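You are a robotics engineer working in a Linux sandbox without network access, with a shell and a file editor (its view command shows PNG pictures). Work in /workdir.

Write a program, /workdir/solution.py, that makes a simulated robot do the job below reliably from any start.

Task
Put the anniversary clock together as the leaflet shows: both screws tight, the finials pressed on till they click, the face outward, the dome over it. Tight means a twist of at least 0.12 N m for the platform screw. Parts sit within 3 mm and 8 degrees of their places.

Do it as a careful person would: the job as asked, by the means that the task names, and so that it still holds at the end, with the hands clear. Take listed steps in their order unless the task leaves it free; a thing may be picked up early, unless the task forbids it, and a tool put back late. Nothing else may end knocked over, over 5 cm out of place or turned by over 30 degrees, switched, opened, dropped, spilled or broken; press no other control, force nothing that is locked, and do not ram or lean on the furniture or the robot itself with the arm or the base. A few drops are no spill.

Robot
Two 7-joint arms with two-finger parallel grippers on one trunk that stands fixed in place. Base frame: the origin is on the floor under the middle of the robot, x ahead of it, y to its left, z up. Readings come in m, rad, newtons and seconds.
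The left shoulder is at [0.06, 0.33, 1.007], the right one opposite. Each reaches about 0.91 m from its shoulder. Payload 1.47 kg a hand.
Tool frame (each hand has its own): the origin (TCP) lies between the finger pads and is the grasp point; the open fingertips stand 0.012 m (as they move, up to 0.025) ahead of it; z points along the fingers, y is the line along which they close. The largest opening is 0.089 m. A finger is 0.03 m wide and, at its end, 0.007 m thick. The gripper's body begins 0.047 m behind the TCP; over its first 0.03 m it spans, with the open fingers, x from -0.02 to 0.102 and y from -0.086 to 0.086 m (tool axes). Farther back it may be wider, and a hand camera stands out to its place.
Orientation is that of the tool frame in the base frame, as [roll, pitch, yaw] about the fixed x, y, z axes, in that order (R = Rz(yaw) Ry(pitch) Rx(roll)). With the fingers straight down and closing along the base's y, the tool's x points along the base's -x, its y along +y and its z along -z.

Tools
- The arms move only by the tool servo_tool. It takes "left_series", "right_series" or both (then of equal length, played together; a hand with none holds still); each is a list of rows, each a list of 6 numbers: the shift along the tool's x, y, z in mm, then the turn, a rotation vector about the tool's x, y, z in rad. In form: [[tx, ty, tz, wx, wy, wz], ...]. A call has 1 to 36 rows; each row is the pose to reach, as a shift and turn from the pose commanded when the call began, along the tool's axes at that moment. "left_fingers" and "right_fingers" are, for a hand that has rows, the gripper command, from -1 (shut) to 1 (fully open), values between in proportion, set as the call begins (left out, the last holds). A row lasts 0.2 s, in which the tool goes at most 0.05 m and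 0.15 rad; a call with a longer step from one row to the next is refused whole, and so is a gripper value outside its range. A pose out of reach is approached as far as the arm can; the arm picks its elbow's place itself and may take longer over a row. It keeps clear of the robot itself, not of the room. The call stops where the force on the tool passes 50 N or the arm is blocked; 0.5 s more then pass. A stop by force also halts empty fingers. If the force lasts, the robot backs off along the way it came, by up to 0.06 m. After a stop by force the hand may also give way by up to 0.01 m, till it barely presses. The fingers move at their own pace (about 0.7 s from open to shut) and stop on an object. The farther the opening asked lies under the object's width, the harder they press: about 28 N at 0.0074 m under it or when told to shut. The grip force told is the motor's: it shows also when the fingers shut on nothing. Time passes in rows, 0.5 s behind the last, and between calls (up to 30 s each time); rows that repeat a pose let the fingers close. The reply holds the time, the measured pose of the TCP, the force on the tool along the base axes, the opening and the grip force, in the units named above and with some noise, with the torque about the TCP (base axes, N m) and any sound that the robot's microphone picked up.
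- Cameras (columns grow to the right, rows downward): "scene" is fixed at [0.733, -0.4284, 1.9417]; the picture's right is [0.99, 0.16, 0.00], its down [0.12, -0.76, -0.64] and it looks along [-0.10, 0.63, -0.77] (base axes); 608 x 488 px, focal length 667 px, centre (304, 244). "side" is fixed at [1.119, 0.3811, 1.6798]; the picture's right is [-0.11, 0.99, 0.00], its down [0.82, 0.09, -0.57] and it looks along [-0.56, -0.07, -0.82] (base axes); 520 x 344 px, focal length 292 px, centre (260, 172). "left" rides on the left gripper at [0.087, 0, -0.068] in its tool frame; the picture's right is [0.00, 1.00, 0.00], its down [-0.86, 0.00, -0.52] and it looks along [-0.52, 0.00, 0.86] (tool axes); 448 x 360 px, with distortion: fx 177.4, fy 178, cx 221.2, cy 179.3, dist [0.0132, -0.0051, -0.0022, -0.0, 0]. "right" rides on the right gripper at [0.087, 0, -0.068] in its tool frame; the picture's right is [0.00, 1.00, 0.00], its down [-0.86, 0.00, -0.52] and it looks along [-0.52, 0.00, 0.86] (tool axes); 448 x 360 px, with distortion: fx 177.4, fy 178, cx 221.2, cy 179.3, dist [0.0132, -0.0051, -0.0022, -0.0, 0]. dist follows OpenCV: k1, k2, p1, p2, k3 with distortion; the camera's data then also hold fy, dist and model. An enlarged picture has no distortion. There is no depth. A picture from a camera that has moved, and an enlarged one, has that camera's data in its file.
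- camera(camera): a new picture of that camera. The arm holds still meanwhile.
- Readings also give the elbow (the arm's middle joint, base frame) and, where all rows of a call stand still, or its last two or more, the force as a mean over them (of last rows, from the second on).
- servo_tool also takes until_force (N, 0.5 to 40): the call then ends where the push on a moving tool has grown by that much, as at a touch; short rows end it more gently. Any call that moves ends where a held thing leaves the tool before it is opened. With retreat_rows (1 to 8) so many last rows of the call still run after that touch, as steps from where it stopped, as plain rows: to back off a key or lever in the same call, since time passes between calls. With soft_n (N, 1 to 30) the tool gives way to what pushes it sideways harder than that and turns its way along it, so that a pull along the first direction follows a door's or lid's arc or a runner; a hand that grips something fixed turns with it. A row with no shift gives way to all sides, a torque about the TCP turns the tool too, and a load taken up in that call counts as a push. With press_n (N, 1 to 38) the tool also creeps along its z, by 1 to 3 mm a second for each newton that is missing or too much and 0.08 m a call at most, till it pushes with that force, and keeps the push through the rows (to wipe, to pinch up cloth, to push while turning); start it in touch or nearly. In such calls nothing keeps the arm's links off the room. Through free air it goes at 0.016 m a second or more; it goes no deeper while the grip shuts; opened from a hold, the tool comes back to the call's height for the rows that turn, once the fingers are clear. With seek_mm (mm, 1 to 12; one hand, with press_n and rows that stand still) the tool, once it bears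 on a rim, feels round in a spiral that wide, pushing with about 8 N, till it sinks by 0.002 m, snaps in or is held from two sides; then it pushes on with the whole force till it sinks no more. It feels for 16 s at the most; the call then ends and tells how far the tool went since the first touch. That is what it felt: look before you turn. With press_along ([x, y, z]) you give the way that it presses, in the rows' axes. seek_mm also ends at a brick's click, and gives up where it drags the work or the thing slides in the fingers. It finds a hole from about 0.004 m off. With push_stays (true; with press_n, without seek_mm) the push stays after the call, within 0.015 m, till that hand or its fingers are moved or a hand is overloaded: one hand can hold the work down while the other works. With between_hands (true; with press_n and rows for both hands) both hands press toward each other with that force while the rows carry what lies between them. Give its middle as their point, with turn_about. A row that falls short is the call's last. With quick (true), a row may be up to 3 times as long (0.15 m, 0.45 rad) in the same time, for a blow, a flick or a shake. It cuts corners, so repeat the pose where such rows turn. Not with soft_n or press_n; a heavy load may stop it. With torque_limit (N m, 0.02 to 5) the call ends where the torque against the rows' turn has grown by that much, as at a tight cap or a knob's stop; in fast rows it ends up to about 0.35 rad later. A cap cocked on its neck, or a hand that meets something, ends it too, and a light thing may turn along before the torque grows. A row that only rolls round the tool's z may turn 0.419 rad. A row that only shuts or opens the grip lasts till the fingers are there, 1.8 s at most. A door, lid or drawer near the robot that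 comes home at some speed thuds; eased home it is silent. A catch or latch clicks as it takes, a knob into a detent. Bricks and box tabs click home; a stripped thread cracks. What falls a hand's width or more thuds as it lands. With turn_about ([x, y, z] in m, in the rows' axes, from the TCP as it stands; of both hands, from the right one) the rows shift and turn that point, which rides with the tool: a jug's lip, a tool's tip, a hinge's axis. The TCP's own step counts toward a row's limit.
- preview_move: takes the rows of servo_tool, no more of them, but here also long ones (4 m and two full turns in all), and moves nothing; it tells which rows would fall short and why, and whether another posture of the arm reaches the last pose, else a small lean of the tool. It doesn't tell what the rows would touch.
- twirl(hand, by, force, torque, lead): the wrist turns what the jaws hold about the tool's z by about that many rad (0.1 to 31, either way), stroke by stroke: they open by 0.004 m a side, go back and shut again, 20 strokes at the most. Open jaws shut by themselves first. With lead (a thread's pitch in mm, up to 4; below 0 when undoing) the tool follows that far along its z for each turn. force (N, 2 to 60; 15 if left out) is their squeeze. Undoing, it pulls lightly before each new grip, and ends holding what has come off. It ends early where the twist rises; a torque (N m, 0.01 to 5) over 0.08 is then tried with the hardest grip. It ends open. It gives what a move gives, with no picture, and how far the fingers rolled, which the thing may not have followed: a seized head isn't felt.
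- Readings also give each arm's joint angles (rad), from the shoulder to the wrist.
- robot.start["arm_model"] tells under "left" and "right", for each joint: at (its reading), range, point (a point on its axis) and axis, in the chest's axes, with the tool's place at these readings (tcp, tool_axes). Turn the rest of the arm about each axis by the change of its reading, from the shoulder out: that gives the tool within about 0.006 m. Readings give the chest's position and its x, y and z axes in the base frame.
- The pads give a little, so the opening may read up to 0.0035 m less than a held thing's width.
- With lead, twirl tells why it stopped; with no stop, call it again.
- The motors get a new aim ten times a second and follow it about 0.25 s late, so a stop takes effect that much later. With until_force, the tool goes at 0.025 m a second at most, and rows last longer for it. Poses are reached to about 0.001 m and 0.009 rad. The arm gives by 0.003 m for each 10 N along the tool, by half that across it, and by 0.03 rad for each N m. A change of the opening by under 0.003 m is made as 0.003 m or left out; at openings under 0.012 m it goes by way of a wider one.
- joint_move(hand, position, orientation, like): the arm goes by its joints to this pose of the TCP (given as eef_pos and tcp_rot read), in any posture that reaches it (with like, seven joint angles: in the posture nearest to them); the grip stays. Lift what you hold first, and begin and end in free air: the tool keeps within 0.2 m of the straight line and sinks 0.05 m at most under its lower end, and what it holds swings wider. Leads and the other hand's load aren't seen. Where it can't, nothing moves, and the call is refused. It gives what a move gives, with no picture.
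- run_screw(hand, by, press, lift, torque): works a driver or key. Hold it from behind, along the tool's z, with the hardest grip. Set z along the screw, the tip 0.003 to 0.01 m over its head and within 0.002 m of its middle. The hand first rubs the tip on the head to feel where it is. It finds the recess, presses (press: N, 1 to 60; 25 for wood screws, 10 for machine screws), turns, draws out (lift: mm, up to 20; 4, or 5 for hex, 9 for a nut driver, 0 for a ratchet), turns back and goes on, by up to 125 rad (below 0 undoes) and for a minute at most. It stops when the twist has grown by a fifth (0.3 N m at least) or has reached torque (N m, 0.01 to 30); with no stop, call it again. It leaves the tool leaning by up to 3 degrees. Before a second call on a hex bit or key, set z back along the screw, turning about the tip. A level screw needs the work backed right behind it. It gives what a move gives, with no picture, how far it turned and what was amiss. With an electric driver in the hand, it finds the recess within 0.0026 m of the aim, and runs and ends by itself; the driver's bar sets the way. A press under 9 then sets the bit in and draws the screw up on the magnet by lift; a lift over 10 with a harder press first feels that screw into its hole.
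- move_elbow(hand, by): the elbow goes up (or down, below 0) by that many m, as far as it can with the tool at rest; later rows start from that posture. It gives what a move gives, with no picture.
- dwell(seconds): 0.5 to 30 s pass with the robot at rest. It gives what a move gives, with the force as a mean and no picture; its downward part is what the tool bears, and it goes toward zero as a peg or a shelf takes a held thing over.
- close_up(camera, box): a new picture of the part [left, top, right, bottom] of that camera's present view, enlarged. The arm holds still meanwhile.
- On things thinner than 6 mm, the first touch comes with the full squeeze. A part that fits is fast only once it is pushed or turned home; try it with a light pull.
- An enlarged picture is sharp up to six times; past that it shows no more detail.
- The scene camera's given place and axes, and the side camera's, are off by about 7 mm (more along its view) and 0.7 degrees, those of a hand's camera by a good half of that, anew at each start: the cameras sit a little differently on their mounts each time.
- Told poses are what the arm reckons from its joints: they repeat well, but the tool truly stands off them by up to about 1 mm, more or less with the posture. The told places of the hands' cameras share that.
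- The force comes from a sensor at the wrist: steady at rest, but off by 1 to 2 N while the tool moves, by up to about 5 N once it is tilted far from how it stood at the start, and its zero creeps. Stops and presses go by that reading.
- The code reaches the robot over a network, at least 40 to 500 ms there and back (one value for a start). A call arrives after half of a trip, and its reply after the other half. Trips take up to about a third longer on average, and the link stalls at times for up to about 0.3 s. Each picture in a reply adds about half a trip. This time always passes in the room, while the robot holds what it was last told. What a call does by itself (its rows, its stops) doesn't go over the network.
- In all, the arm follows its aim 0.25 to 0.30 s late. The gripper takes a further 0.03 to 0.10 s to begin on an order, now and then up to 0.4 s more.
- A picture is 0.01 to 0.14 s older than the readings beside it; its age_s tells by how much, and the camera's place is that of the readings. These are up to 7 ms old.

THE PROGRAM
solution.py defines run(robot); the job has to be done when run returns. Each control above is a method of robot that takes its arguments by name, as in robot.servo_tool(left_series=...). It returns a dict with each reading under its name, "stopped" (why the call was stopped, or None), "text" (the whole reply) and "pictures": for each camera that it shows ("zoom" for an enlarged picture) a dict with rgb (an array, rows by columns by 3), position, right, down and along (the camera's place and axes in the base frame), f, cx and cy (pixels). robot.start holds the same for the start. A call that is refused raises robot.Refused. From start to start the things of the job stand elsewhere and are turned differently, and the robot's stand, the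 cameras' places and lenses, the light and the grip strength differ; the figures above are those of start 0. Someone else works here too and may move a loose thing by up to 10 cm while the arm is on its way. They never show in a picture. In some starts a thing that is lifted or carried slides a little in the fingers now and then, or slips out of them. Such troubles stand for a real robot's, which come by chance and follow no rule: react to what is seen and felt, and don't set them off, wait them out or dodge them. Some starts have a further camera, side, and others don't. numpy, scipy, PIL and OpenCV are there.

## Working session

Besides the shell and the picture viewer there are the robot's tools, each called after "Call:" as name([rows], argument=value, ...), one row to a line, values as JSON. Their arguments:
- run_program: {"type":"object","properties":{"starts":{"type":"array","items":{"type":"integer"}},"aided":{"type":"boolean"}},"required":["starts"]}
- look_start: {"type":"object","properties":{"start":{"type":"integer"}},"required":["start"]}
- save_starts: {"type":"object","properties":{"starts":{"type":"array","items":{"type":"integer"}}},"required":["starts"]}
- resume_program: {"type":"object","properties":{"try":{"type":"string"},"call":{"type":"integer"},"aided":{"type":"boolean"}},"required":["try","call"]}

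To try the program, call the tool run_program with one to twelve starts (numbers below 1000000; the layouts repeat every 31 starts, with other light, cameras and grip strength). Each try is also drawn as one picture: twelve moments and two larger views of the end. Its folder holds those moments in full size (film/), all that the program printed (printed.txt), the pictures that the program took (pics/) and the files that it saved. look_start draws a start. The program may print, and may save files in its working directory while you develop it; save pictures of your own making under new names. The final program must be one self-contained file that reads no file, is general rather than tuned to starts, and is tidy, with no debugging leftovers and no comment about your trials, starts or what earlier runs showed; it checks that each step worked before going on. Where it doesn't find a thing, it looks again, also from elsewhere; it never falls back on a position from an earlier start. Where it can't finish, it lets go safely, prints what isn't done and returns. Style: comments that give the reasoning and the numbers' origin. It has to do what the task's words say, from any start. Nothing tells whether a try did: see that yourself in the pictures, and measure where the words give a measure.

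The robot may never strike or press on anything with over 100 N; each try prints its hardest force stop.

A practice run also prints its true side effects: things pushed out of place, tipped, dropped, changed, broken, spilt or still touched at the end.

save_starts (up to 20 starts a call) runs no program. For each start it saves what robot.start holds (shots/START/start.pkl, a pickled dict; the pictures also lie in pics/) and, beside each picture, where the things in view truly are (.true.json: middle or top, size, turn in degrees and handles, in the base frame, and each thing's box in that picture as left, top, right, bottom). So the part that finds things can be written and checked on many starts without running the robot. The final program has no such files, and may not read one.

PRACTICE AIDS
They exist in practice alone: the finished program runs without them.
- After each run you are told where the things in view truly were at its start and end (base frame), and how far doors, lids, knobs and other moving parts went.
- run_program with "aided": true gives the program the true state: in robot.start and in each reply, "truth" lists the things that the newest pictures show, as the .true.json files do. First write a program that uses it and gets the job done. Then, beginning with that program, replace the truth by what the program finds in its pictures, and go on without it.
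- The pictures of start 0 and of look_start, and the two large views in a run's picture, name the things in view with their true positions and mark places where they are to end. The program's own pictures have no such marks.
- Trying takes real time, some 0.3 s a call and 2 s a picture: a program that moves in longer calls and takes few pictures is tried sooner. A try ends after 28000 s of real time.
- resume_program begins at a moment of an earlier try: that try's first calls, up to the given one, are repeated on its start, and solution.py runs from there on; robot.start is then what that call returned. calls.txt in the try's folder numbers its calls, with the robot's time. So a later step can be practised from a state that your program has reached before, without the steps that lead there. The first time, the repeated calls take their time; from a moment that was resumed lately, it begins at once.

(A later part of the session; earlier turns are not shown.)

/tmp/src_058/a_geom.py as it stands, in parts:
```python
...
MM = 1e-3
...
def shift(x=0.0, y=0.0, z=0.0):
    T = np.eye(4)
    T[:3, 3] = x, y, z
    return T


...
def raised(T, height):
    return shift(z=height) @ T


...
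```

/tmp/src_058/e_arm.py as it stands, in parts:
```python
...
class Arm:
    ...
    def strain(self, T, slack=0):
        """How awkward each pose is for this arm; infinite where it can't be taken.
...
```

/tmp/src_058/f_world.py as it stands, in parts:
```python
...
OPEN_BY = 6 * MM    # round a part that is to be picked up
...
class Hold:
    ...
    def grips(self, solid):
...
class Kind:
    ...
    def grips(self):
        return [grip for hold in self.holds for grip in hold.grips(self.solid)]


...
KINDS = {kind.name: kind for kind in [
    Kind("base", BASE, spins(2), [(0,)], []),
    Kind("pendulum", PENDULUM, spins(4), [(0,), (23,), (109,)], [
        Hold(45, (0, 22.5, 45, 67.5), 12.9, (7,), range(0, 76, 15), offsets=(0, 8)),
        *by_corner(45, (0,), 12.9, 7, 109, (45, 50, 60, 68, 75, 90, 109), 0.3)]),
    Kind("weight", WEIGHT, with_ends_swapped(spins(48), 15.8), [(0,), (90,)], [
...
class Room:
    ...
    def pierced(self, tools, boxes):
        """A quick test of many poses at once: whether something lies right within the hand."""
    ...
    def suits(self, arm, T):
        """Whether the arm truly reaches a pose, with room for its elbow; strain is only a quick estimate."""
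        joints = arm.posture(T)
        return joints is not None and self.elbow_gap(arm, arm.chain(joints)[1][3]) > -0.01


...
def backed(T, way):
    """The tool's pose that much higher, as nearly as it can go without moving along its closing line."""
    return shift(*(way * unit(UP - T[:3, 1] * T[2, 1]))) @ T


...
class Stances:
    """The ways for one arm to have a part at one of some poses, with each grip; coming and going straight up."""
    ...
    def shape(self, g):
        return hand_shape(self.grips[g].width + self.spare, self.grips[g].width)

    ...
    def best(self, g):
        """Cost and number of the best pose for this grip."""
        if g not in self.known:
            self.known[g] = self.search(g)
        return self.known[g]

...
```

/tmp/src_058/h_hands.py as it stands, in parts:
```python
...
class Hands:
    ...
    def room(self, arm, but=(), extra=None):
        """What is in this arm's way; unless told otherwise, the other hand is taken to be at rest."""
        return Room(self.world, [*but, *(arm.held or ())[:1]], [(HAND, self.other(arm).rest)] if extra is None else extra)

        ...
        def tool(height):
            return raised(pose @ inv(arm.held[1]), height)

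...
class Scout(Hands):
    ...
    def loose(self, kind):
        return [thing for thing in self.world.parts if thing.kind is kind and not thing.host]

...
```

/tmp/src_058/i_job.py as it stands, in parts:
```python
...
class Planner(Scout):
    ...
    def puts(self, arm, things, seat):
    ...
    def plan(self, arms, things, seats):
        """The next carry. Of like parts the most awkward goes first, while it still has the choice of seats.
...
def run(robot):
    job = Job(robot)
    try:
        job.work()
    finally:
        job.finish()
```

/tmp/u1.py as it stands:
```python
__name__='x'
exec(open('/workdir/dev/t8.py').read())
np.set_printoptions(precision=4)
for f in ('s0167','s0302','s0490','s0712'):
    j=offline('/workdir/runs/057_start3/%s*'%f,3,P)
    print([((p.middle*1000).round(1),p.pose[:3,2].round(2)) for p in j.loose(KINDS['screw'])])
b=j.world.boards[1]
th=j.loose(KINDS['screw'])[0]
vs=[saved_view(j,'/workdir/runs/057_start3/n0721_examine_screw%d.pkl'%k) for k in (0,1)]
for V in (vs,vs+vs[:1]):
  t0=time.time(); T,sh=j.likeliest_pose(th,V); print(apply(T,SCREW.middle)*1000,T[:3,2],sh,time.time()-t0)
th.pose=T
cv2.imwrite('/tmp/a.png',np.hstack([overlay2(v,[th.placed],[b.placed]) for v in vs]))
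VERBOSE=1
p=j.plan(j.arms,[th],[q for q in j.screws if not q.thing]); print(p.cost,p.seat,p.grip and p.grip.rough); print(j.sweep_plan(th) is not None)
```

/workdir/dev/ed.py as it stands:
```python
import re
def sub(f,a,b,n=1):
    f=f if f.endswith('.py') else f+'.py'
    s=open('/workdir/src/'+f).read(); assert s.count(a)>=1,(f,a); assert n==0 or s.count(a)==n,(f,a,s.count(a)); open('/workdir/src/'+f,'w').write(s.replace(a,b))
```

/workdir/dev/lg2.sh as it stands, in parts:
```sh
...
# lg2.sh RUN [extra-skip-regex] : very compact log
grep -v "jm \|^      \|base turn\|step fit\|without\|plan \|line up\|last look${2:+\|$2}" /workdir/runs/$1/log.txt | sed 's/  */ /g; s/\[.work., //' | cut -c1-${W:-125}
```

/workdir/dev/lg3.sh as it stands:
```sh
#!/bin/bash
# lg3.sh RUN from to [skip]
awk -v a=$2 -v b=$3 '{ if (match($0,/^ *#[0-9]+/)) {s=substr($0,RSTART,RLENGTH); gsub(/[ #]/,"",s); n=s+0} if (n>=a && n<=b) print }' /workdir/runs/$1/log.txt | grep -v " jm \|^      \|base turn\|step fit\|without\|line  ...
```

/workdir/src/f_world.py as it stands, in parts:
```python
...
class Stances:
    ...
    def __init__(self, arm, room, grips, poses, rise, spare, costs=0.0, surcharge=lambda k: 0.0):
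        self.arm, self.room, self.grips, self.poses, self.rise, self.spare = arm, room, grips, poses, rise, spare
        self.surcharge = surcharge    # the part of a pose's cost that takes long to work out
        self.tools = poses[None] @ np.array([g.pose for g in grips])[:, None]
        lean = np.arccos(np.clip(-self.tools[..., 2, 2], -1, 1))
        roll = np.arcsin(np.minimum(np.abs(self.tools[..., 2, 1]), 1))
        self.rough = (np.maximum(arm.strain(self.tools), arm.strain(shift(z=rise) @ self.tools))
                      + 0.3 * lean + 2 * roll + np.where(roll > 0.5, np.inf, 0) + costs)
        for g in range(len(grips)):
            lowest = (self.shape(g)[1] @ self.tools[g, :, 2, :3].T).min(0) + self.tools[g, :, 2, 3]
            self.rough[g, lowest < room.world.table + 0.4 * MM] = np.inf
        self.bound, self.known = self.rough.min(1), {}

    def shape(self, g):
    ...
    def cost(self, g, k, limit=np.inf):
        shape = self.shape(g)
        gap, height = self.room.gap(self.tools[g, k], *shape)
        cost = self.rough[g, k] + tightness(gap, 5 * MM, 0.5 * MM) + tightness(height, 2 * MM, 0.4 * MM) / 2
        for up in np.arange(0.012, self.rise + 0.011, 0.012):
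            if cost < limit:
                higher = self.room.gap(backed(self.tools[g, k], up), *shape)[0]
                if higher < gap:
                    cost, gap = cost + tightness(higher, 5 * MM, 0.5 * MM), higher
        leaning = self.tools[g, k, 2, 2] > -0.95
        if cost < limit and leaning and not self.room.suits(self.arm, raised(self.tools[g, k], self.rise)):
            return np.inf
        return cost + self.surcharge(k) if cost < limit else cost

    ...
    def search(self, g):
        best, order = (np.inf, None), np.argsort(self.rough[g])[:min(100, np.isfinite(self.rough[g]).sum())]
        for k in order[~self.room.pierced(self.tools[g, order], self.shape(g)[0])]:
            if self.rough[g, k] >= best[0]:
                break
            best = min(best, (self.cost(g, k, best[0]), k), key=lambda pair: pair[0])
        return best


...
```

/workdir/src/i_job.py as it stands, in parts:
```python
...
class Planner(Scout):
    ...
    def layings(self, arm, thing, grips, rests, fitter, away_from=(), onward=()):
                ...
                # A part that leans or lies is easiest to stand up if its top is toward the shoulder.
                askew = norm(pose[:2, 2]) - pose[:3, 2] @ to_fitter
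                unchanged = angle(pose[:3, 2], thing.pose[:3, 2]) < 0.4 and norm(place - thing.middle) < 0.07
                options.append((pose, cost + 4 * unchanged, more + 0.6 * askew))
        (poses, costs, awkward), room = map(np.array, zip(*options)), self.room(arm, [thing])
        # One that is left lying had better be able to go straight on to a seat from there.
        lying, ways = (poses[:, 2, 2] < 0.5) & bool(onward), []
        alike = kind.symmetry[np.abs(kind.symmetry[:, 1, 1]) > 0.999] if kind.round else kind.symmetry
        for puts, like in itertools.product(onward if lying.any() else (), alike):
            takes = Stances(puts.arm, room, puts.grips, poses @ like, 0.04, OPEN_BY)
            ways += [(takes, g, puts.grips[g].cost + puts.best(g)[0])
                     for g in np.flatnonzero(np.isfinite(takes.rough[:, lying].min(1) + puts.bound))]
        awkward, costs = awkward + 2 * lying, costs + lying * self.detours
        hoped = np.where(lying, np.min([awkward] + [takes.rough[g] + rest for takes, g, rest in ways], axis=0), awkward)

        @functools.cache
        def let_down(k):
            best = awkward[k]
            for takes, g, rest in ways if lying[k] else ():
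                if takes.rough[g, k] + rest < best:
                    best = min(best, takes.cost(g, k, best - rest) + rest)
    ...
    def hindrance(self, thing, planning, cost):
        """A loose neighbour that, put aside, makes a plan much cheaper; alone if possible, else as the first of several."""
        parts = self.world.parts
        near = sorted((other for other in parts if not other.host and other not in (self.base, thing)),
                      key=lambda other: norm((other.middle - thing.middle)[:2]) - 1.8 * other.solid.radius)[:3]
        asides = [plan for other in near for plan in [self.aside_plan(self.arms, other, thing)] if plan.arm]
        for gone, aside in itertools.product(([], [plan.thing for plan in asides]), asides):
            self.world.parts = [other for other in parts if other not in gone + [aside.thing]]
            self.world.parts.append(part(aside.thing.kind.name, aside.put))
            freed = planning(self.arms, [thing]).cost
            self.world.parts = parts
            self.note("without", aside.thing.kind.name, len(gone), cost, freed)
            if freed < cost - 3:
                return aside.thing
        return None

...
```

Call:
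run_program(starts=[1,2,3,5,6,12,4,7])

```text
start 1: the program ran to its end; ended at 1894 s after 1410 calls; force stops 0; side effects: none; picture: runs/058_start1/film.png
truly, at the start (base frame, m): clock base middle [0.605, 0.03, 0.788], turned 75.0 degrees; pendulum middle [0.699, 0.225, 0.771], turned -103.0 degrees; pendulum weight middle [0.554, 0.402, 0.756], turned 38.0 degrees; pendulum weight middle [0.556, 0.458, 0.756], turned -72.0 degrees; pendulum weight middle [0.644, 0.371, 0.756], turned -66.0 degrees; pendulum weight middle [0.685, 0.451, 0.756], turned -96.0 degrees; pillar middle [0.66, 0.48, 0.781], turned -90.0 degrees; pillar middle [0.66, 0.42, 0.781], turned -90.0 degrees; platform middle [0.751, 0.485, 0.762], turned -68.0 degrees; clock movement middle [0.659, -0.34, 0.769], turned 31.0 degrees; clock face middle [0.765, 0.315, 0.776], turned -90.0 degrees; clear dome middle [0.721, -0.163, 0.845], turned -113.0 degrees; platform screw middle [0.58, -0.229, 0.752], turned 109.0 degrees; platform screw middle [0.539, -0.291, 0.744], turned 162.0 degrees; finial middle [0.8, -0.317, 0.754], turned -61.0 degrees; finial middle [0.868, -0.168, 0.746], turned 114.0 degrees
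truly, at the end (base frame, m): clock base middle [0.603, 0.031, 0.788], turned 76.0 degrees; pendulum middle [0.602, 0.031, 0.797], turned -107.0 degrees; pendulum weight middle [0.583, 0.021, 0.784], turned -63.0 degrees; pendulum weight middle [0.592, 0.051, 0.784], turned -176.0 degrees; pendulum weight middle [0.622, 0.042, 0.784], turned -11.0 degrees; pendulum weight middle [0.613, 0.011, 0.784], turned -131.0 degrees; pillar middle [0.613, 0.072, 0.798], turned -137.0 degrees; pillar middle [0.593, -0.009, 0.798], turned -125.0 degrees; platform middle [0.602, 0.031, 0.837], turned 76.0 degrees; clock movement middle [0.599, 0.032, 0.857], turned -104.0 degrees; clock face middle [0.589, 0.034, 0.867], turned -104.0 degrees; clear dome middle [0.603, 0.03, 0.854], turned -122.0 degrees; platform screw middle [0.613, 0.072, 0.836], turned 29.0 degrees; platform screw middle [0.592, -0.009, 0.836], turned 167.0 degrees; finial middle [0.6, 0.014, 0.889], turned -21.0 degrees; finial middle [0.608, 0.047, 0.889], turned -178.0 degrees
While trying to fit the weight (3 to go): the weight slipped out of the left hand.
While trying to fit the platform (1 to go): the left arm stopped: left hand out of reach, approached as far as the arm can.
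While trying to fit the finial (2 to go): the finial slipped out of the right hand.
The clock is put together.
calls 1410 t 1894 real 3150

start 2: the program ran to its end; ended at 1532 s after 1198 calls; force stops 0; side effects: none; picture: runs/058_start2/film.png
truly, at the start (base frame, m): clock base middle [0.605, 0.125, 0.788], turned -167.0 degrees; pendulum middle [0.798, 0.242, 0.771], turned 49.0 degrees; pendulum weight middle [0.608, 0.402, 0.756], turned 30.0 degrees; pendulum weight middle [0.548, 0.302, 0.756], turned 14.0 degrees; pendulum weight middle [0.671, 0.522, 0.756], turned -28.0 degrees; pendulum weight middle [0.56, 0.435, 0.756], turned -85.0 degrees; pillar middle [0.681, 0.485, 0.781], turned -104.0 degrees; pillar middle [0.667, 0.427, 0.781], turned -104.0 degrees; platform middle [0.768, 0.385, 0.764], turned -160.0 degrees; clock movement middle [0.646, -0.249, 0.769], turned -172.0 degrees; clock face middle [0.744, 0.3, 0.776], turned -104.0 degrees; clear dome middle [0.786, -0.238, 0.845], turned -4.0 degrees; platform screw middle [0.689, -0.109, 0.752], turned 61.0 degrees; platform screw middle [0.579, -0.091, 0.744], turned 170.0 degrees; finial middle [0.664, -0.326, 0.754], turned 1.0 degrees; finial middle [0.596, -0.222, 0.754], turned 2.0 degrees
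truly, at the end (base frame, m): clock base middle [0.604, 0.124, 0.788], turned -167.0 degrees; pendulum middle [0.604, 0.124, 0.797], turned 15.0 degrees; pendulum weight middle [0.593, 0.105, 0.784], turned -61.0 degrees; pendulum weight middle [0.624, 0.113, 0.784], turned -54.0 degrees; pendulum weight middle [0.585, 0.136, 0.784], turned -82.0 degrees; pendulum weight middle [0.616, 0.144, 0.784], turned 127.0 degrees; pillar middle [0.563, 0.115, 0.798], turned -120.0 degrees; pillar middle [0.645, 0.134, 0.798], turned -120.0 degrees; platform middle [0.605, 0.124, 0.837], turned -167.0 degrees; clock movement middle [0.604, 0.128, 0.857], turned -168.0 degrees; clock face middle [0.602, 0.138, 0.867], turned -168.0 degrees; clear dome middle [0.604, 0.124, 0.854], turned 39.0 degrees; platform screw middle [0.563, 0.115, 0.836], turned 69.0 degrees; platform screw middle [0.645, 0.134, 0.836], turned 80.0 degrees; finial middle [0.589, 0.119, 0.889], turned -161.0 degrees; finial middle [0.622, 0.126, 0.889], turned 108.0 degrees
While trying to fit the finial (2 to go): the finial is no longer where it was.
While trying to fit the finial (2 to go): the dome slipped out of the right hand.
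The clock is put together.
calls 1198 t 1532 real 2508

start 3: the program ran to its end; ended at 1838 s after 1300 calls; force stops 0; side effects: none; picture: runs/058_start3/film.png
truly, at the start (base frame, m): clock base middle [0.602, 0.036, 0.788], turned 95.0 degrees; pendulum middle [0.716, 0.316, 0.778], turned -89.0 degrees; pendulum weight middle [0.628, 0.452, 0.756], turned 88.0 degrees; pendulum weight middle [0.536, 0.377, 0.748], turned -177.0 degrees; pendulum weight middle [0.643, 0.51, 0.756], turned 87.0 degrees; pendulum weight middle [0.621, 0.344, 0.756], turned 115.0 degrees; pillar middle [0.66, 0.48, 0.781], turned -90.0 degrees; pillar middle [0.66, 0.42, 0.781], turned -90.0 degrees; platform middle [0.762, 0.474, 0.764], turned 139.0 degrees; clock movement middle [0.731, -0.342, 0.769], turned -12.0 degrees; clock face middle [0.765, 0.315, 0.776], turned -90.0 degrees; clear dome middle [0.766, -0.178, 0.845], turned 151.0 degrees; platform screw middle [0.576, -0.088, 0.752], turned -141.0 degrees; platform screw middle [0.58, -0.312, 0.752], turned 108.0 degrees; finial middle [0.757, -0.297, 0.754], turned 97.0 degrees; finial middle [0.644, -0.245, 0.754], turned -58.0 degrees
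truly, at the end (base frame, m): clock base middle [0.602, 0.037, 0.788], turned 95.0 degrees; pendulum middle [0.602, 0.037, 0.797], turned -85.0 degrees; pendulum weight middle [0.617, 0.054, 0.784], turned 169.0 degrees; pendulum weight middle [0.588, 0.019, 0.784], turned -179.0 degrees; pendulum weight middle [0.585, 0.051, 0.784], turned 39.0 degrees; pendulum weight middle [0.619, 0.022, 0.784], turned 107.0 degrees; pillar middle [0.606, -0.005, 0.798], turned -120.0 degrees; pillar middle [0.599, 0.079, 0.798], turned -131.0 degrees; platform middle [0.602, 0.037, 0.837], turned -85.0 degrees; clock movement middle [0.731, -0.342, 0.769], turned -12.0 degrees; clock face middle [0.765, 0.315, 0.776], turned -90.0 degrees; clear dome middle [0.766, -0.178, 0.845], turned 151.0 degrees; platform screw middle [0.598, 0.079, 0.836], turned -143.0 degrees; platform screw middle [0.586, -0.314, 0.752], turned 122.0 degrees; finial middle [0.757, -0.297, 0.754], turned 97.0 degrees; finial middle [0.644, -0.245, 0.754], turned -58.0 degrees
While trying to fit the pendulum (1 to go): the pendulum slipped out of the left hand.
While trying to fit the weight (2 to go): the weight slipped out of the left hand.
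While trying to fit the screw (1 to go): no hand can take the screw as it lay.
While trying to fit the screw (1 to go): the part is nowhere to be seen.
While trying to fit the screw (1 to go): the screw is not where it was.
While trying to fit the screw (1 to go): no hand can take the screw as it lay.
While trying to fit the screw (1 to go): no hand can take the screw as it lay.
Not done: fit the screw (1 to go); tighten the screws; fit the movement (1 to go); fit the finial (2 to go); fit the face (1 to go); fit the dome (1 to go).
calls 1300 t 1838 real 2480

start 5: the program ran to its end; ended at 2470 s after 1862 calls; force stops 0; side effects: none; picture: runs/058_start5/film.png
truly, at the start (base frame, m): clock base middle [0.642, 0.078, 0.788], turned -54.0 degrees; pendulum middle [0.793, 0.23, 0.771], turned 54.0 degrees; pendulum weight middle [0.627, 0.522, 0.756], turned 162.0 degrees; pendulum weight middle [0.554, 0.24, 0.748], turned -17.0 degrees; pendulum weight middle [0.558, 0.522, 0.756], turned 21.0 degrees; pendulum weight middle [0.58, 0.37, 0.756], turned -42.0 degrees; pillar middle [0.647, 0.493, 0.781], turned -88.0 degrees; pillar middle [0.649, 0.433, 0.781], turned -88.0 degrees; platform middle [0.818, 0.452, 0.752], turned -133.0 degrees; clock movement middle [0.807, -0.34, 0.769], turned 92.0 degrees; clock face middle [0.757, 0.331, 0.776], turned -88.0 degrees; clear dome middle [0.725, -0.185, 0.845], turned -90.0 degrees; platform screw middle [0.542, -0.329, 0.744], turned -109.0 degrees; platform screw middle [0.632, -0.152, 0.752], turned 31.0 degrees; finial middle [0.584, -0.34, 0.754], turned 155.0 degrees; finial middle [0.748, -0.285, 0.754], turned 73.0 degrees
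truly, at the end (base frame, m): clock base middle [0.633, 0.08, 0.788], turned -51.0 degrees; pendulum middle [0.633, 0.08, 0.797], turned 39.0 degrees; pendulum weight middle [0.631, 0.057, 0.784], turned -157.0 degrees; pendulum weight middle [0.656, 0.077, 0.784], turned -166.0 degrees; pendulum weight middle [0.636, 0.102, 0.784], turned 39.0 degrees; pendulum weight middle [0.611, 0.082, 0.784], turned -43.0 degrees; pillar middle [0.659, 0.047, 0.798], turned -127.0 degrees; pillar middle [0.607, 0.113, 0.798], turned -116.0 degrees; platform middle [0.633, 0.08, 0.837], turned 129.0 degrees; clock movement middle [0.636, 0.082, 0.857], turned 129.0 degrees; clock face middle [0.757, 0.331, 0.776], turned -88.0 degrees; clear dome middle [0.902, 0.49, 0.837], turned -45.0 degrees; platform screw middle [0.606, 0.113, 0.836], turned -103.0 degrees; platform screw middle [0.659, 0.047, 0.836], turned 64.0 degrees; finial middle [0.563, -0.027, 0.746], turned -163.0 degrees; finial middle [0.7, -0.232, 0.754], turned -47.0 degrees
While trying to fit the movement (1 to go): the movement does not go onto its place.
While trying to fit the finial (2 to go): the movement is not where it was.
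While trying to fit the finial (2 to go): the movement is not where it was.
While trying to fit the finial (2 to go): the movement is not where it was.
While trying to fit the finial (2 to go): the movement is not where it was.
While trying to fit the finial (2 to go): the movement is not where it was.
While trying to fit the finial (2 to go): the finial slipped out of the right hand.
Not done: fit the finial (2 to go); fit the face (1 to go); fit the dome (1 to go).
calls 1862 t 2470 real 3877

start 6: the program ran to its end; ended at 3295 s after 1956 calls; force stops 0; side effects: none; picture: runs/058_start6/film.png
truly, at the start (base frame, m): clock base middle [0.684, 0.076, 0.788], turned 23.0 degrees; pendulum middle [0.767, 0.231, 0.771], turned 121.0 degrees; pendulum weight middle [0.621, 0.262, 0.756], turned -170.0 degrees; pendulum weight middle [0.54, 0.244, 0.748], turned -131.0 degrees; pendulum weight middle [0.595, 0.463, 0.756], turned -9.0 degrees; pendulum weight middle [0.763, 0.497, 0.756], turned -59.0 degrees; pillar middle [0.66, 0.48, 0.781], turned -90.0 degrees; pillar middle [0.66, 0.42, 0.781], turned -90.0 degrees; platform middle [0.703, 0.458, 0.754], turned 94.0 degrees; clock movement middle [0.832, -0.286, 0.766], turned -160.0 degrees; clock face middle [0.765, 0.315, 0.776], turned -90.0 degrees; clear dome middle [0.725, -0.185, 0.845], turned -90.0 degrees; platform screw middle [0.572, -0.366, 0.744], turned -24.0 degrees; finial middle [0.681, -0.268, 0.754], turned -24.0 degrees; finial middle [0.827, -0.185, 0.746], turned -68.0 degrees; stubby screwdriver middle [0.59, -0.16, 0.764], turned -90.0 degrees
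truly, at the end (base frame, m): clock base middle [0.672, 0.067, 0.788], turned 15.0 degrees; pendulum middle [0.672, 0.067, 0.797], turned 106.0 degrees; pendulum weight middle [0.653, 0.078, 0.784], turned -149.0 degrees; pendulum weight middle [0.662, 0.048, 0.784], turned -83.0 degrees; pendulum weight middle [0.684, 0.087, 0.784], turned -166.0 degrees; pendulum weight middle [0.692, 0.056, 0.784], turned 167.0 degrees; pillar middle [0.632, 0.056, 0.798], turned -149.0 degrees; pillar middle [0.713, 0.078, 0.798], turned -144.0 degrees; platform middle [0.672, 0.067, 0.837], turned 16.0 degrees; clock movement middle [0.671, 0.07, 0.857], turned -164.0 degrees; clock face middle [0.669, 0.079, 0.867], turned -164.0 degrees; clear dome middle [0.673, 0.066, 0.854], turned -81.0 degrees; platform screw middle [0.713, 0.078, 0.836], turned 88.0 degrees; platform screw middle [0.632, 0.056, 0.836], turned -101.0 degrees; finial middle [0.657, 0.06, 0.889], turned -125.0 degrees; finial middle [0.689, 0.07, 0.889], turned -82.0 degrees
While trying to fit the weight (3 to go): the weight is no longer where it was.
While trying to fit the pillar (1 to go): the pillar does not sit in the fingers as it was taken.
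While trying to tighten the screws: the screw does not get tight.
While trying to tighten the screws: the screw does not get tight.
The clock is put together.
calls 1956 t 3295 real 5515

start 12: the program did not end by itself; ended at 173 s after 168 calls; force stops 0; side effects: none; picture: runs/058_start12/film.png
truly, at the start (base frame, m): clock base middle [0.656, 0.072, 0.788], turned 108.0 degrees; pendulum middle [0.666, 0.274, 0.779], turned 1.0 degrees; pendulum weight middle [0.563, 0.277, 0.756], turned 69.0 degrees; pendulum weight middle [0.687, 0.539, 0.748], turned 51.0 degrees; pendulum weight middle [0.537, 0.497, 0.748], turned -53.0 degrees; pendulum weight middle [0.65, 0.363, 0.756], turned 74.0 degrees; pillar middle [0.66, 0.48, 0.781], turned -90.0 degrees; pillar middle [0.66, 0.42, 0.781], turned -90.0 degrees; platform middle [0.813, 0.461, 0.757], turned -160.0 degrees; clock movement middle [0.67, -0.308, 0.769], turned 163.0 degrees; clock face middle [0.765, 0.315, 0.776], turned -90.0 degrees; clear dome middle [0.772, -0.165, 0.845], turned -166.0 degrees; platform screw middle [0.568, -0.073, 0.744], turned -169.0 degrees; platform screw middle [0.667, -0.076, 0.744], turned -32.0 degrees; finial middle [0.671, -0.24, 0.754], turned 60.0 degrees; finial middle [0.74, -0.3, 0.754], turned -100.0 degrees
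truly, at the end (base frame, m): clock base middle [0.656, 0.072, 0.788], turned 108.0 degrees; pendulum middle [0.656, 0.071, 0.797], turned 19.0 degrees; pendulum weight middle [0.563, 0.277, 0.756], turned 69.0 degrees; pendulum weight middle [0.687, 0.539, 0.748], turned 51.0 degrees; pendulum weight middle [0.537, 0.497, 0.748], turned -53.0 degrees; pendulum weight middle [0.65, 0.363, 0.756], turned 74.0 degrees; pillar middle [0.66, 0.48, 0.781], turned -90.0 degrees; pillar middle [0.66, 0.42, 0.781], turned -90.0 degrees; platform middle [0.813, 0.461, 0.757], turned -160.0 degrees; clock movement middle [0.67, -0.308, 0.769], turned 163.0 degrees; clock face middle [0.765, 0.315, 0.776], turned -90.0 degrees; clear dome middle [0.772, -0.165, 0.845], turned -166.0 degrees; platform screw middle [0.568, -0.073, 0.744], turned -169.0 degrees; platform screw middle [0.667, -0.076, 0.744], turned -32.0 degrees; finial middle [0.671, -0.24, 0.754], turned 60.0 degrees; finial middle [0.74, -0.3, 0.754], turned -100.0 degrees

start 4: the program ran to its end; ended at 1194 s after 675 calls; force stops 0; side effects: ck driver is still touched; picture: runs/058_start4/film.png
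truly, at the start (base frame, m): clock base middle [0.669, 0.175, 0.788], turned 78.0 degrees; pendulum middle [0.657, 0.439, 0.778], turned 103.0 degrees; pendulum weight middle [0.569, 0.639, 0.748], turned -36.0 degrees; pendulum weight middle [0.554, 0.465, 0.756], turned 30.0 degrees; pendulum weight middle [0.598, 0.596, 0.756], turned -27.0 degrees; pendulum weight middle [0.541, 0.43, 0.748], turned 111.0 degrees; pillar middle [0.66, 0.58, 0.781], turned -90.0 degrees; pillar middle [0.66, 0.52, 0.781], turned -90.0 degrees; platform middle [0.77, 0.559, 0.764], turned -81.0 degrees; clock movement middle [0.597, -0.233, 0.769], turned -84.0 degrees; clock face middle [0.765, 0.415, 0.776], turned -90.0 degrees; clear dome middle [0.77, -0.112, 0.845], turned -82.0 degrees; platform screw middle [0.671, -0.247, 0.752], turned -120.0 degrees; finial middle [0.596, -0.128, 0.754], turned -3.0 degrees; finial middle [0.653, -0.209, 0.754], turned 55.0 degrees; stubby screwdriver middle [0.555, -0.055, 0.764], turned -89.0 degrees
truly, at the end (base frame, m): clock base middle [0.668, 0.175, 0.788], turned 78.0 degrees; pendulum middle [0.669, 0.175, 0.797], turned 168.0 degrees; pendulum weight middle [0.687, 0.188, 0.784], turned -121.0 degrees; pendulum weight middle [0.656, 0.194, 0.784], turned -72.0 degrees; pendulum weight middle [0.681, 0.156, 0.784], turned -48.0 degrees; pendulum weight middle [0.65, 0.163, 0.784], turned 100.0 degrees; pillar middle [0.677, 0.216, 0.798], turned -120.0 degrees; pillar middle [0.66, 0.134, 0.798], turned -132.0 degrees; platform middle [0.669, 0.175, 0.837], turned -102.0 degrees; clock movement middle [0.597, -0.233, 0.769], turned -84.0 degrees; clock face middle [0.765, 0.415, 0.776], turned -90.0 degrees; clear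 dome middle [0.77, -0.112, 0.845], turned -82.0 degrees; platform screw middle [0.677, 0.216, 0.836], turned -80.0 degrees; platform screw middle [0.66, 0.134, 0.836], turned -100.0 degrees; finial middle [0.597, -0.128, 0.754], turned 85.0 degrees; finial middle [0.653, -0.21, 0.754], turned -32.0 degrees
While trying to tighten the screws: no free way for the hand.
While trying to tighten the screws: a hand is not free.
While trying to tighten the screws: a hand is not free.
While trying to tighten the screws: a hand is not free.
While trying to tighten the screws: a hand is not free.
While trying to tighten the screws: a hand is not free.
While trying to tighten the screws: a hand is not free.
Not done: tighten the screws; fit the movement (1 to go); fit the finial (2 to go); fit the face (1 to go); fit the dome (1 to go); put the screwdriver back.
calls 675 t 1194 real 1954

start 7: the program ran to its end; ended at 1924 s after 1576 calls; force stops 0; side effects: none; picture: runs/058_start7/film.png
truly, at the start (base frame, m): clock base middle [0.654, 0.115, 0.788], turned -79.0 degrees; pendulum middle [0.676, 0.352, 0.779], turned 163.0 degrees; pendulum weight middle [0.524, 0.266, 0.748], turned 88.0 degrees; pendulum weight middle [0.625, 0.475, 0.756], turned 34.0 degrees; pendulum weight middle [0.553, 0.365, 0.756], turned 3.0 degrees; pendulum weight middle [0.541, 0.426, 0.748], turned -158.0 degrees; pillar middle [0.66, 0.48, 0.781], turned -90.0 degrees; pillar middle [0.66, 0.42, 0.781], turned -90.0 degrees; platform middle [0.808, 0.384, 0.754], turned -173.0 degrees; clock movement middle [0.655, -0.196, 0.769], turned 9.0 degrees; clock face middle [0.765, 0.315, 0.776], turned -90.0 degrees; clear dome middle [0.849, -0.274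, 0.841], turned -4.0 degrees; platform screw middle [0.757, -0.149, 0.752], turned -94.0 degrees; platform screw middle [0.587, -0.105, 0.744], turned 34.0 degrees; finial middle [0.696, -0.297, 0.754], turned -129.0 degrees; finial middle [0.591, -0.33, 0.754], turned 161.0 degrees
truly, at the end (base frame, m): clock base middle [0.651, 0.117, 0.788], turned -80.0 degrees; pendulum middle [0.651, 0.117, 0.797], turned 101.0 degrees; pendulum weight middle [0.633, 0.129, 0.784], turned -38.0 degrees; pendulum weight middle [0.67, 0.104, 0.784], turned -90.0 degrees; pendulum weight middle [0.639, 0.098, 0.784], turned 18.0 degrees; pendulum weight middle [0.664, 0.136, 0.784], turned 29.0 degrees; pillar middle [0.644, 0.158, 0.798], turned -118.0 degrees; pillar middle [0.659, 0.076, 0.798], turned -110.0 degrees; platform middle [0.651, 0.117, 0.837], turned 100.0 degrees; clock movement middle [0.647, 0.116, 0.857], turned -80.0 degrees; clock face middle [0.765, 0.315, 0.776], turned -90.0 degrees; clear dome middle [0.849, -0.274, 0.841], turned -4.0 degrees; platform screw middle [0.643, 0.159, 0.836], turned -88.0 degrees; platform screw middle [0.658, 0.076, 0.836], turned -34.0 degrees; finial middle [0.696, -0.298, 0.754], turned -55.0 degrees; finial middle [0.59, -0.048, 0.746], turned -178.0 degrees
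While trying to fit the screw (1 to go): the screw is not where it was.
While trying to fit the movement (1 to go): the movement does not go onto its place.
While trying to fit the finial (2 to go): the finial's place is not where it was.
While trying to fit the finial (2 to go): the base's rods are not to be seen.
While trying to fit the finial (2 to go): the base's rods are not to be seen.
While trying to fit the finial (2 to go): the base's rods are not to be seen.
While trying to fit the finial (2 to go): the base's rods are not to be seen.
Not done: fit the finial (2 to go); fit the face (1 to go); fit the dome (1 to go).
calls 1576 t 1924 real 3294
```

```bash
cd /workdir; cat runs/058_start12/printed.txt | tail; tail -5 runs/058_start12/log.txt | cut -c1-200; ls runs/058_start12 | grep -v "^n0" | tr '\n' ' '; tail -3 runs/058_start12/calls.txt | cut -c1-200; dmesg 2>/dev/null | tail -5
```

```text
#162 t=164 line up [ 1.08  0.33 -0.01]
#163 t=166 line up [-0.12  0.03  0.29]
#164 t=170 lowered True [0.05 0.05 0.09] [0.  0.2 0.1]
#168 t=172 confirm pendulum [655.9  71.6 797.1] tilt 0.4 0.7417 [-0.18  0.23 -0.05 -0.31  7.46  1.  ]
#168 t=172 step fit the weight (4 to go)
calls.txt film film.png log.txt pics printed.txt q.pkl s0168_weight4.pkl solution.py 166 172.3 s servo_tool
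167 172.6 s close_up
168 173.0 s close_up
```

```bash
cd /workdir; export OMP_NUM_THREADS=1 OPENBLAS_NUM_THREADS=1; python - <<'E'
exec(open('/workdir/dev/ed.py').read())
sub('i_job','''        for puts, like in itertools.product(onward if lying.any() else (), alike):
            takes = Stances(puts.arm, room, puts.grips, poses @ like, 0.04, OPEN_BY)
            ways += [(takes, g, puts.grips[g].cost + puts.best(g)[0])
                     for g in np.flatnonzero(np.isfinite(takes.rough[:, lying].min(1) + puts.bound))]
''','''        for taker, like in itertools.product(self.arms if lying.any() else (), alike):
            seats = [puts for puts in onward if puts.arm is taker]
            takes = Stances(taker, room, seats[0].grips, poses @ like, 0.04, OPEN_BY, np.where(lying, 0, np.inf))
            ways += [(takes, g, takes.grips[g].cost + min(puts.best(g)[0] for puts in seats))
                     for g in np.flatnonzero(np.isfinite(takes.bound + np.min([puts.bound for puts in seats], axis=0)))]
''')
sub('f_world','''        self.tools = poses[None] @ np.array([g.pose for g in grips])[:, None]
        lean = np.arccos(np.clip(-self.tools[..., 2, 2], -1, 1))
        roll = np.arcsin(np.minimum(np.abs(self.tools[..., 2, 1]), 1))
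        self.rough = (np.maximum(arm.strain(self.tools), arm.strain(shift(z=rise) @ self.tools))
                      + 0.3 * lean + 2 * roll + np.where(roll > 0.5, np.inf, 0) + costs)
        for g in range(len(grips)):
            lowest = (self.shape(g)[1] @ self.tools[g, :, 2, :3].T).min(0) + self.tools[g, :, 2, 3]
            self.rough[g, lowest < room.world.table + 0.4 * MM] = np.inf
        self.bound, self.known = self.rough.min(1), {}
''','''        self.rough = np.zeros((len(grips), len(poses))) + costs    # a quick lower bound of each stance's cost
        for g, rough in enumerate(self.rough):
            tools = poses @ grips[g].pose
            lean, roll = np.arccos(np.clip(-tools[:, 2, 2], -1, 1)), np.arcsin(np.minimum(np.abs(tools[:, 2, 1]), 1))
            lowest = (self.shape(g)[1] @ tools[:, 2, :3].T).min(0) + tools[:, 2, 3]
            rough += 0.3 * lean + 2 * roll + np.where((roll > 0.5) | (lowest < room.world.table + 0.4 * MM), np.inf, 0)
            open_ = np.isfinite(rough)
            if open_.any():
                rough[open_] += arm.strain(np.array([tools[open_], shift(z=rise) @ tools[open_]])).max(0)
        self.bound, self.known = self.rough.min(1), {}
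''')
sub('f_world','''        shape = self.shape(g)
        gap, height = self.room.gap(self.tools[g, k], *shape)
''','''        shape, tool = self.shape(g), self.poses[k] @ self.grips[g].pose
        gap, height = self.room.gap(tool, *shape)
''')
sub('f_world',"backed(self.tools[g, k], up)","backed(tool, up)")
sub('f_world','''        leaning = self.tools[g, k, 2, 2] > -0.95
        if cost < limit and leaning and not self.room.suits(self.arm, raised(self.tools[g, k], self.rise)):
''','''        if cost < limit and tool[2, 2] > -0.95 and not self.room.suits(self.arm, raised(tool, self.rise)):
''')
sub('f_world',"self.room.pierced(self.tools[g, order], self.shape(g)[0])","self.room.pierced(self.poses[order] @ self.grips[g].pose, self.shape(g)[0])")
sub('f_world','open_','possible',0)
E
grep -n "\.tools" src/*.py; cat >> /tmp/u1.py <<'E'
import cProfile,pstats
cProfile.run("j.plan(j.arms,j.loose(KINDS['weight']),[q for q in j.seats if q.kind.name=='weight'])",'/tmp/prof'); pstats.Stats('/tmp/prof').sort_stats('cumtime').print_stats(22)
E
timeout 500 python /tmp/u1.py | cut -c1-150 | grep -v "^$"
```

```text
111.3984375
6.225386959165457 None 16.424875259399414 143.4453125
Tue Dec 29 15:32:26 2026    /tmp/prof
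         11959519 function calls (11933377 primitive calls) in 19.410 seconds
   Ordered by: cumulative time
   List reduced from 253 to 22 due to restriction <22>
   ncalls  tottime  percall  cumtime  percall filename:lineno(function)
        1    0.000    0.000   19.410   19.410 {built-in method builtins.exec}
        1    0.000    0.000   19.410   19.410 <string>:1(<module>)
        1    0.000    0.000   19.409   19.409 /workdir/src/i_job.py:187(plan)
     21/7    0.000    0.000   18.982    2.712 /workdir/src/f_world.py:467(cheapest)
 25683/15    0.012    0.000   18.982    1.265 {built-in method builtins.min}
     4450    0.003    0.000   16.144    0.004 /workdir/src/f_world.py:417(best)
      812    0.025    0.000   16.141    0.020 /workdir/src/f_world.py:423(search)
9165/8705    0.147    0.000   15.358    0.002 /workdir/src/f_world.py:404(cost)
        6    0.002    0.000   12.286    2.048 /workdir/src/i_job.py:198(<genexpr>)
        4    0.002    0.000   12.284    3.071 /workdir/src/i_job.py:156(staging_plan)
       50    0.005    0.000   10.698    0.214 /workdir/src/f_world.py:451(best_plan)
    13390    1.140    0.000    7.802    0.001 /workdir/src/f_world.py:246(gap)
        6    0.039    0.007    7.665    1.277 /workdir/src/i_job.py:123(layings)
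      485    0.002    0.000    7.308    0.015 /workdir/src/f_world.py:284(suits)
      485    0.009    0.000    7.220    0.015 /workdir/src/e_arm.py:135(posture)
      485    0.449    0.001    7.179    0.015 /workdir/src/e_arm.py:116(solve)
    22696    2.313    0.000    5.658    0.000 /workdir/src/c_models.py:170(box_gaps)
     4000    0.001    0.000    5.453    0.001 /workdir/src/i_job.py:141(<genexpr>)
    15314    1.058    0.000    4.678    0.000 /workdir/src/e_arm.py:106(chain)
   404825    4.154    0.000    4.154    0.000 {method 'reduce' of 'numpy.ufunc' objects}
       64    0.005    0.000    3.668    0.057 /workdir/src/i_job.py:146(let_down)
        9    0.000    0.000    3.530    0.392 /workdir/src/i_job.py:193(<genexpr>)
```

```bash
cd /workdir; for s in 5 7; do echo == $s; n=$(grep -m1 "step fit the movement" runs/058_start$s/log.txt | sed 's/^#\([0-9]*\).*/\1/'); W=150 dev/lg3.sh 058_start$s $n $((n+420)) "examine|swirl" | awk '/in hand|host|lowered|sought/{c++; if(c>14 && c<44) next} {print}' | head -64; done
```

```text
== 5
#729 plan movement left 0.0441 right 1.0203 direct [ -7.76 0. 45.89 -2081.73 2081.73 -274.06]
#738 examine movement [ 806.6 -339.4 770.1] tilt 0.0 0.8647
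#738 plan movement left 0.0441 right 0.9731 direct [ -7.76 0. 45.89 -2081.73 2081.73 -274.06]
#742 last look movement [ 806.6 -339.4 770.1] tilt 0.0 0.8569 0.9202
#745 grip movement 0.048 0.048 [ 0.16 0.36 -0.31 -0.34 -1.68 -0.9 ]
#750 in hand movement [642.1 80.5 872. ] tilt 3.8 0.7569 [ -0.71 0.08 4.7 -0.6 -63.88 0.1 ]
#752 host platform [639.1 75.5 837.2] tilt 0.1 0.3712 [-0.15 2.31 0.03 -0.09 -0.04 6.27]
#756 lowered True [ 0.13 0.31 10.94] [-1.1 -0.6 -0.1]
#757 lowered True [ 0.03 0.21 10.94] [-1.7 -1.1 0.4]
#758 sought None [-0.37 -0.89 10.94] [ 0.5 -0.2 5.6]
#760 in hand movement [639.5 75.3 869.6] tilt 0.1 0.745 [-0.14 -0.05 -0.01 1.83 0.34 -1.45]
#761 host platform [637.4 74.2 837.3] tilt 0.1 0.4511 [ 0.01 2.12 0.02 -0.07 -0.04 6.19]
#766 lowered True [-0.11 -0.17 10.18] [-0.9 -0.6 -0.2]
#767 lowered True [ 0.09 0.13 10.28] [-1. -0.8 0.3]
#768 sought None [ 1.19 0.43 10.38] [-4.3 -2.6 7. ]
#771 in hand movement [641.4 76.2 869.9] tilt 0.3 0.745 [-0.15 -0.07 -0.25 1.6 0. -1.17]
#774 host platform [635.9 73.4 837.3] tilt 0.1 0.2838 [ 0.27 1.72 0.02 -0.07 -0.07 8.68]
#777 lowered True [ 0.22 0.37 10.09] [-1. -0.6 -0.1]
#778 lowered True [-0.18 -0.03 10.09] [-1.4 -1.1 0.4]
TROUBLE the movement does not go onto its place 'bring', 'insert']
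#837 set down True [ 0.62 -0.36 1.87]
#910 survey table 0.7397 
#924 plan movement left 0.0537 right 12.0181 staged [ -11.44 -0.11 -2.82 -569.47 563.03 -1500.43]
#935 examine movement [ 854.1 -338.3 753.8] tilt 114.1 0.8418
#935 plan movement left 0.0537 right 11.9268 staged [ -10.07 0.12 -3.61 -505.14 511.93 -1505.59]
#940 last look movement [ 854.1 -338.3 753.8] tilt 114.1 0.8035 0.6914
#943 grip movement 0.057 0.0569 [ 0.7 -0.08 -0.25 2.81 3.57 0.42]
#949 set down True [ 0.95 0.23 -0.63]
#1042 survey table 0.7397 
#1055 plan movement left 0.0537 left 6.8623 staged [ 22. -0. 16.92 -1209.2 -1209.2 1209.2 ]
#1064 examine movement [605. -37.6 753.2] tilt 112.0 0.6333
#1064 plan movement left 0.0537 left 7.1913 staged [ 22. -0. 16.92 -1209.2 -1209.2 1209.2 ]
#1068 last look movement [605.2 -37.3 753.2] tilt 113.9 0.5592 0.8839
#1071 grip movement 0.048 0.048 [-0.08 0.2 -0.14 0.69 1.3 -2.19]
#1079 set down True [ 0.29 0.02 -0. ]
#1081 plan movement left 0.0537 left 2.2366 direct [ -28.98 -0. 24.68 -1399.4 1399.4 -1073.79]
#1089 examine movement [740.5 184.6 754.3] tilt 90.2 0.3535
#1093 examine movement [741.6 180.8 754.7] tilt 90.0 0.8787
#1093 plan movement left 0.0537 left 2.0041 direct [ -25.98 -0. 31.92 -1583.51 1583.51 -914.24]
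#1096 last look movement [741.7 180.8 754.8] tilt 90.0 0.8471 0.8671
#1099 grip movement 0.048 0.048 [ 0.04 -0.19 0.3 -0.82 -2.1 -0.78]
#1113 lowered True [-0.37 -0.27 1.53] [-0.8 -0.2 1.4]
#1117 confirm movement [635.2 81.6 856.2] tilt 0.4 1.0 [-0. 0.47 -0.13 -6.16 -0.11 -0.87]
#1117 plan finial left 0.2914 right 10.5925 staged [ 7.98 0.12 20.5 1909.2 16.3 -2480.92]
#1128 examine finial [ 748.8 -285.2 754.3] tilt 89.8 0.9268
#1128 plan finial left 0.2914 right 2.6561 direct [ -21.5 0. 20.91 0. 1570.8 0. ]
#1140 examine dome [ 725.4 -184.9 844.9] tilt 0.0 0.9556
#1145 last look dome [ 725.4 -185. 844.8] tilt 0.1 0.9603 1.0
#1148 grip dome 0.022 0.0216 [ 0.42 -0.03 -0.57 0.27 3.73 0.5 ]
== 7
#830 plan movement left 0.0849 right 1.3542 direct [ -7.76 -0. 45.89 2081.73 2081.73 274.06]
#839 examine movement [ 653.6 -195. 769.6] tilt 0.0 0.9073
#839 plan movement left 0.0849 right 1.3234 direct [ -7.76 -0. 45.89 2081.73 2081.73 274.06]
#843 last look movement [ 653.7 -195.1 769.6] tilt 0.0 0.8418 0.9286
#846 grip movement 0.048 0.0479 [-0.39 0.46 -1.05 1.03 -1.7 3.11]
#851 in hand movement [648.3 113.4 877.5] tilt 0.3 0.479 [-0.09 0.11 0.24 -0.22 4.77 -0.06]
#852 host platform [648.7 113.7 837.3] tilt 0.1 0.5781 [ 0.02 3.01 0.04 -0.11 0.08 -12.9 ]
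#858 lowered True [0.37 0.23 8.89] [-0.6 -0.5 0.4]
#859 lowered True [ 0.27 -0.17 8.89] [-0.4 -0.4 0.9]
 #860 servo_tool heard None stopped stopped in row 2 (right hand): it sank and bears again, or is held from two sides; the commanded pose is now the m
#860 sought stopped in row 2 (right hand): it sank and bears again, or is held from two sides; the commanded pose is now the measured one [0.87 3.43 0
#863 in hand movement [645.3 116.3 876.7] tilt 0.9 0.7034 [ -0.48 0.06 0.54 0.62 -16.23 0.44]
#865 host platform [648.6 113.6 837.3] tilt 0.1 0.6179 [-0.07 0.2 0. -0.01 0.01 -0.75]
#869 lowered True [0.03 0.48 8.4 ] [-0.2 -0.4 0.5]
#870 lowered True [-0.27 0.08 8.4 ] [-0.7 -0.5 1.3]
 #871 servo_tool heard None stopped stopped in row 2 (right hand): it sank and bears again, or is held from two sides; the commanded pose is now the m
#871 sought stopped in row 2 (right hand): it sank and bears again, or is held from two sides; the commanded pose is now the measured one [0.03 3.98 0
#874 in hand movement [644.2 117.1 877.6] tilt 6.2 0.6726 [ -0.26 0.04 0.47 2.35 -133.1 -1.07]
#876 host platform [648.5 113.9 837.3] tilt 0.1 0.6033 [ 0.32 -0.01 0. -0.01 -0.04 0.21]
#881 lowered True [ 0.35 -0.04 8.66] [-0.8 -0.7 0.6]
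#882 lowered True [-0.05 -0.14 8.66] [-0.9 -1.1 0.6]
 #883 servo_tool heard None stopped stopped in row 2 (right hand): it sank and bears again, or is held from two sides; the commanded pose is now the m
 #894 servo_tool heard None stopped stopped in row 2 (right hand): it sank and bears again, or is held from two sides; the commanded pose is now the m
 #913 servo_tool heard None stopped stopped in row 2 (right hand): it sank and bears again, or is held from two sides; the commanded pose is now the m
 #921 servo_tool heard None stopped stopped in row 2 (right hand): it sank and bears again, or is held from two sides; the commanded pose is now the m
TROUBLE the movement does not go onto its place 'bring', 'insert']
#935 set down True [-0.14 -0.27 1.59]
#1020 survey table 0.7398 
#1035 plan movement left 0.0911 right 1.3621 direct [ -7.76 -0. 45.89 2081.73 2081.73 274.06]
#1047 examine movement [ 652.3 -192.1 769.7] tilt 0.0 0.8185
#1047 plan movement left 0.0911 right 1.3421 direct [ -7.76 -0. 45.89 2081.73 2081.73 274.06]
#1050 last look movement [ 652.6 -192. 769.7] tilt 0.0 0.7595 0.936
#1053 grip movement 0.048 0.0479 [-0.15 0.46 -1.39 -3.51 5.13 6.17]
#1064 lowered True [-0.07 0.04 8.19] [-0.4 -0.4 1.1]
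 #1065 servo_tool heard None stopped stopped in row 2 (right hand): it sank and bears again, or is held from two sides; the commanded pose is now the 
#1065 sought stopped in row 2 (right hand): it sank and bears again, or is held from two sides; the commanded pose is now the measured one [1.53 0.14 
#1069 confirm movement [646. 116.5 856.5] tilt 0.3 0.8151 [ 0.32 0.78 -0.2 -4.76 2.77 1.32]
#1069 plan finial left 0.2068 right 5.2541 staged [ 10. 0. 20.91 -0. -1570.8 -0. ]
#1078 examine finial [ 589.6 -328.6 754. ] tilt 90.5 0.899
#1078 plan finial left 0.2068 right 5.2522 staged [ 10. 0. 20.91 -0. -1570.8 -0. ]
#1083 last look finial [ 589.7 -328.6 754. ] tilt 90.4 0.8616 0.8764
#1086 grip finial 0.0117 0.0115 [ 0.5 -0.46 -0.03 -0.58 -2.24 -1.27]
#1092 in hand finial [589. -47.5 759.3] tilt 89.7 0.9796 [ 0.41 0.11 0.27 -0. -5.71 -0.66]
#1094 set down True [ 0.05 -0.08 -0.1 ]
#1096 plan finial left 0.2068 right 2.8239 direct [ -21.5 0. 20.91 0. 1570.8 0. ]
#1106 examine finial [ 695.8 -297.4 754. ] tilt 90.2 0.9076
#1106 plan finial left 0.2068 right 2.7701 direct [ -21.5 0. 20.91 0. 1570.8 0. ]
#1110 last look finial [ 695.9 -297.2 754.1] tilt 89.8 0.8275 0.8812
#1113 grip finial 0.0117 0.0115 [ 0.52 0.16 -0.19 1.6 1.49 -2.92]
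#1119 in hand finial [652.7 100.6 906. ] tilt 0.2 0.918 [ 0.12 0.09 -0.26 0. -8.24 -0.74]
#1121 host movement [646.4 116.3 856.7] tilt 0.1 0.8333 [ 0.64 1.22 0.02 -0.71 -0.17 0.2 ]
#1123 mark bit [655.1 100.5 874.5] tilt 0.1 0.75 [0.15 0.09 0. ] 0.8121
#1129 lowered True [ 0.11 -0.01 7.8 ] [ 0.5 -1. 0.6]
#1130 lowered True [0.31 0.59 3.1 ] [ 0.8 -0.4 1.4]
#1131 sought None [1.41 0.89 2.8 ] [-1.6 -0.6 8.7]
#1133 in hand finial [654.3 96.6 897.1] tilt 0.1 0.8033 [ 0.11 0.1 -0.12 -0. -5.86 0.34]
#1135 host movement [646.1 116.6 856. ] tilt 0.2 0.8947 [-0.48 -0.06 0. 0.03 -0.17 -7.12]
#1136 mark bit [655.6 98.9 872.1] tilt 0.9 0.0 [0. 0. 0.] 0.7942
TROUBLE the finial's place is not where it was 'bring', 'insert', 'aim_at']
#1143 set down True [ 0.02 -0.3 0.22]
#1234 survey table 0.7398 
TROUBLE the base's rods are not to be seen 'survey', 'survey', 'sight_base']
```

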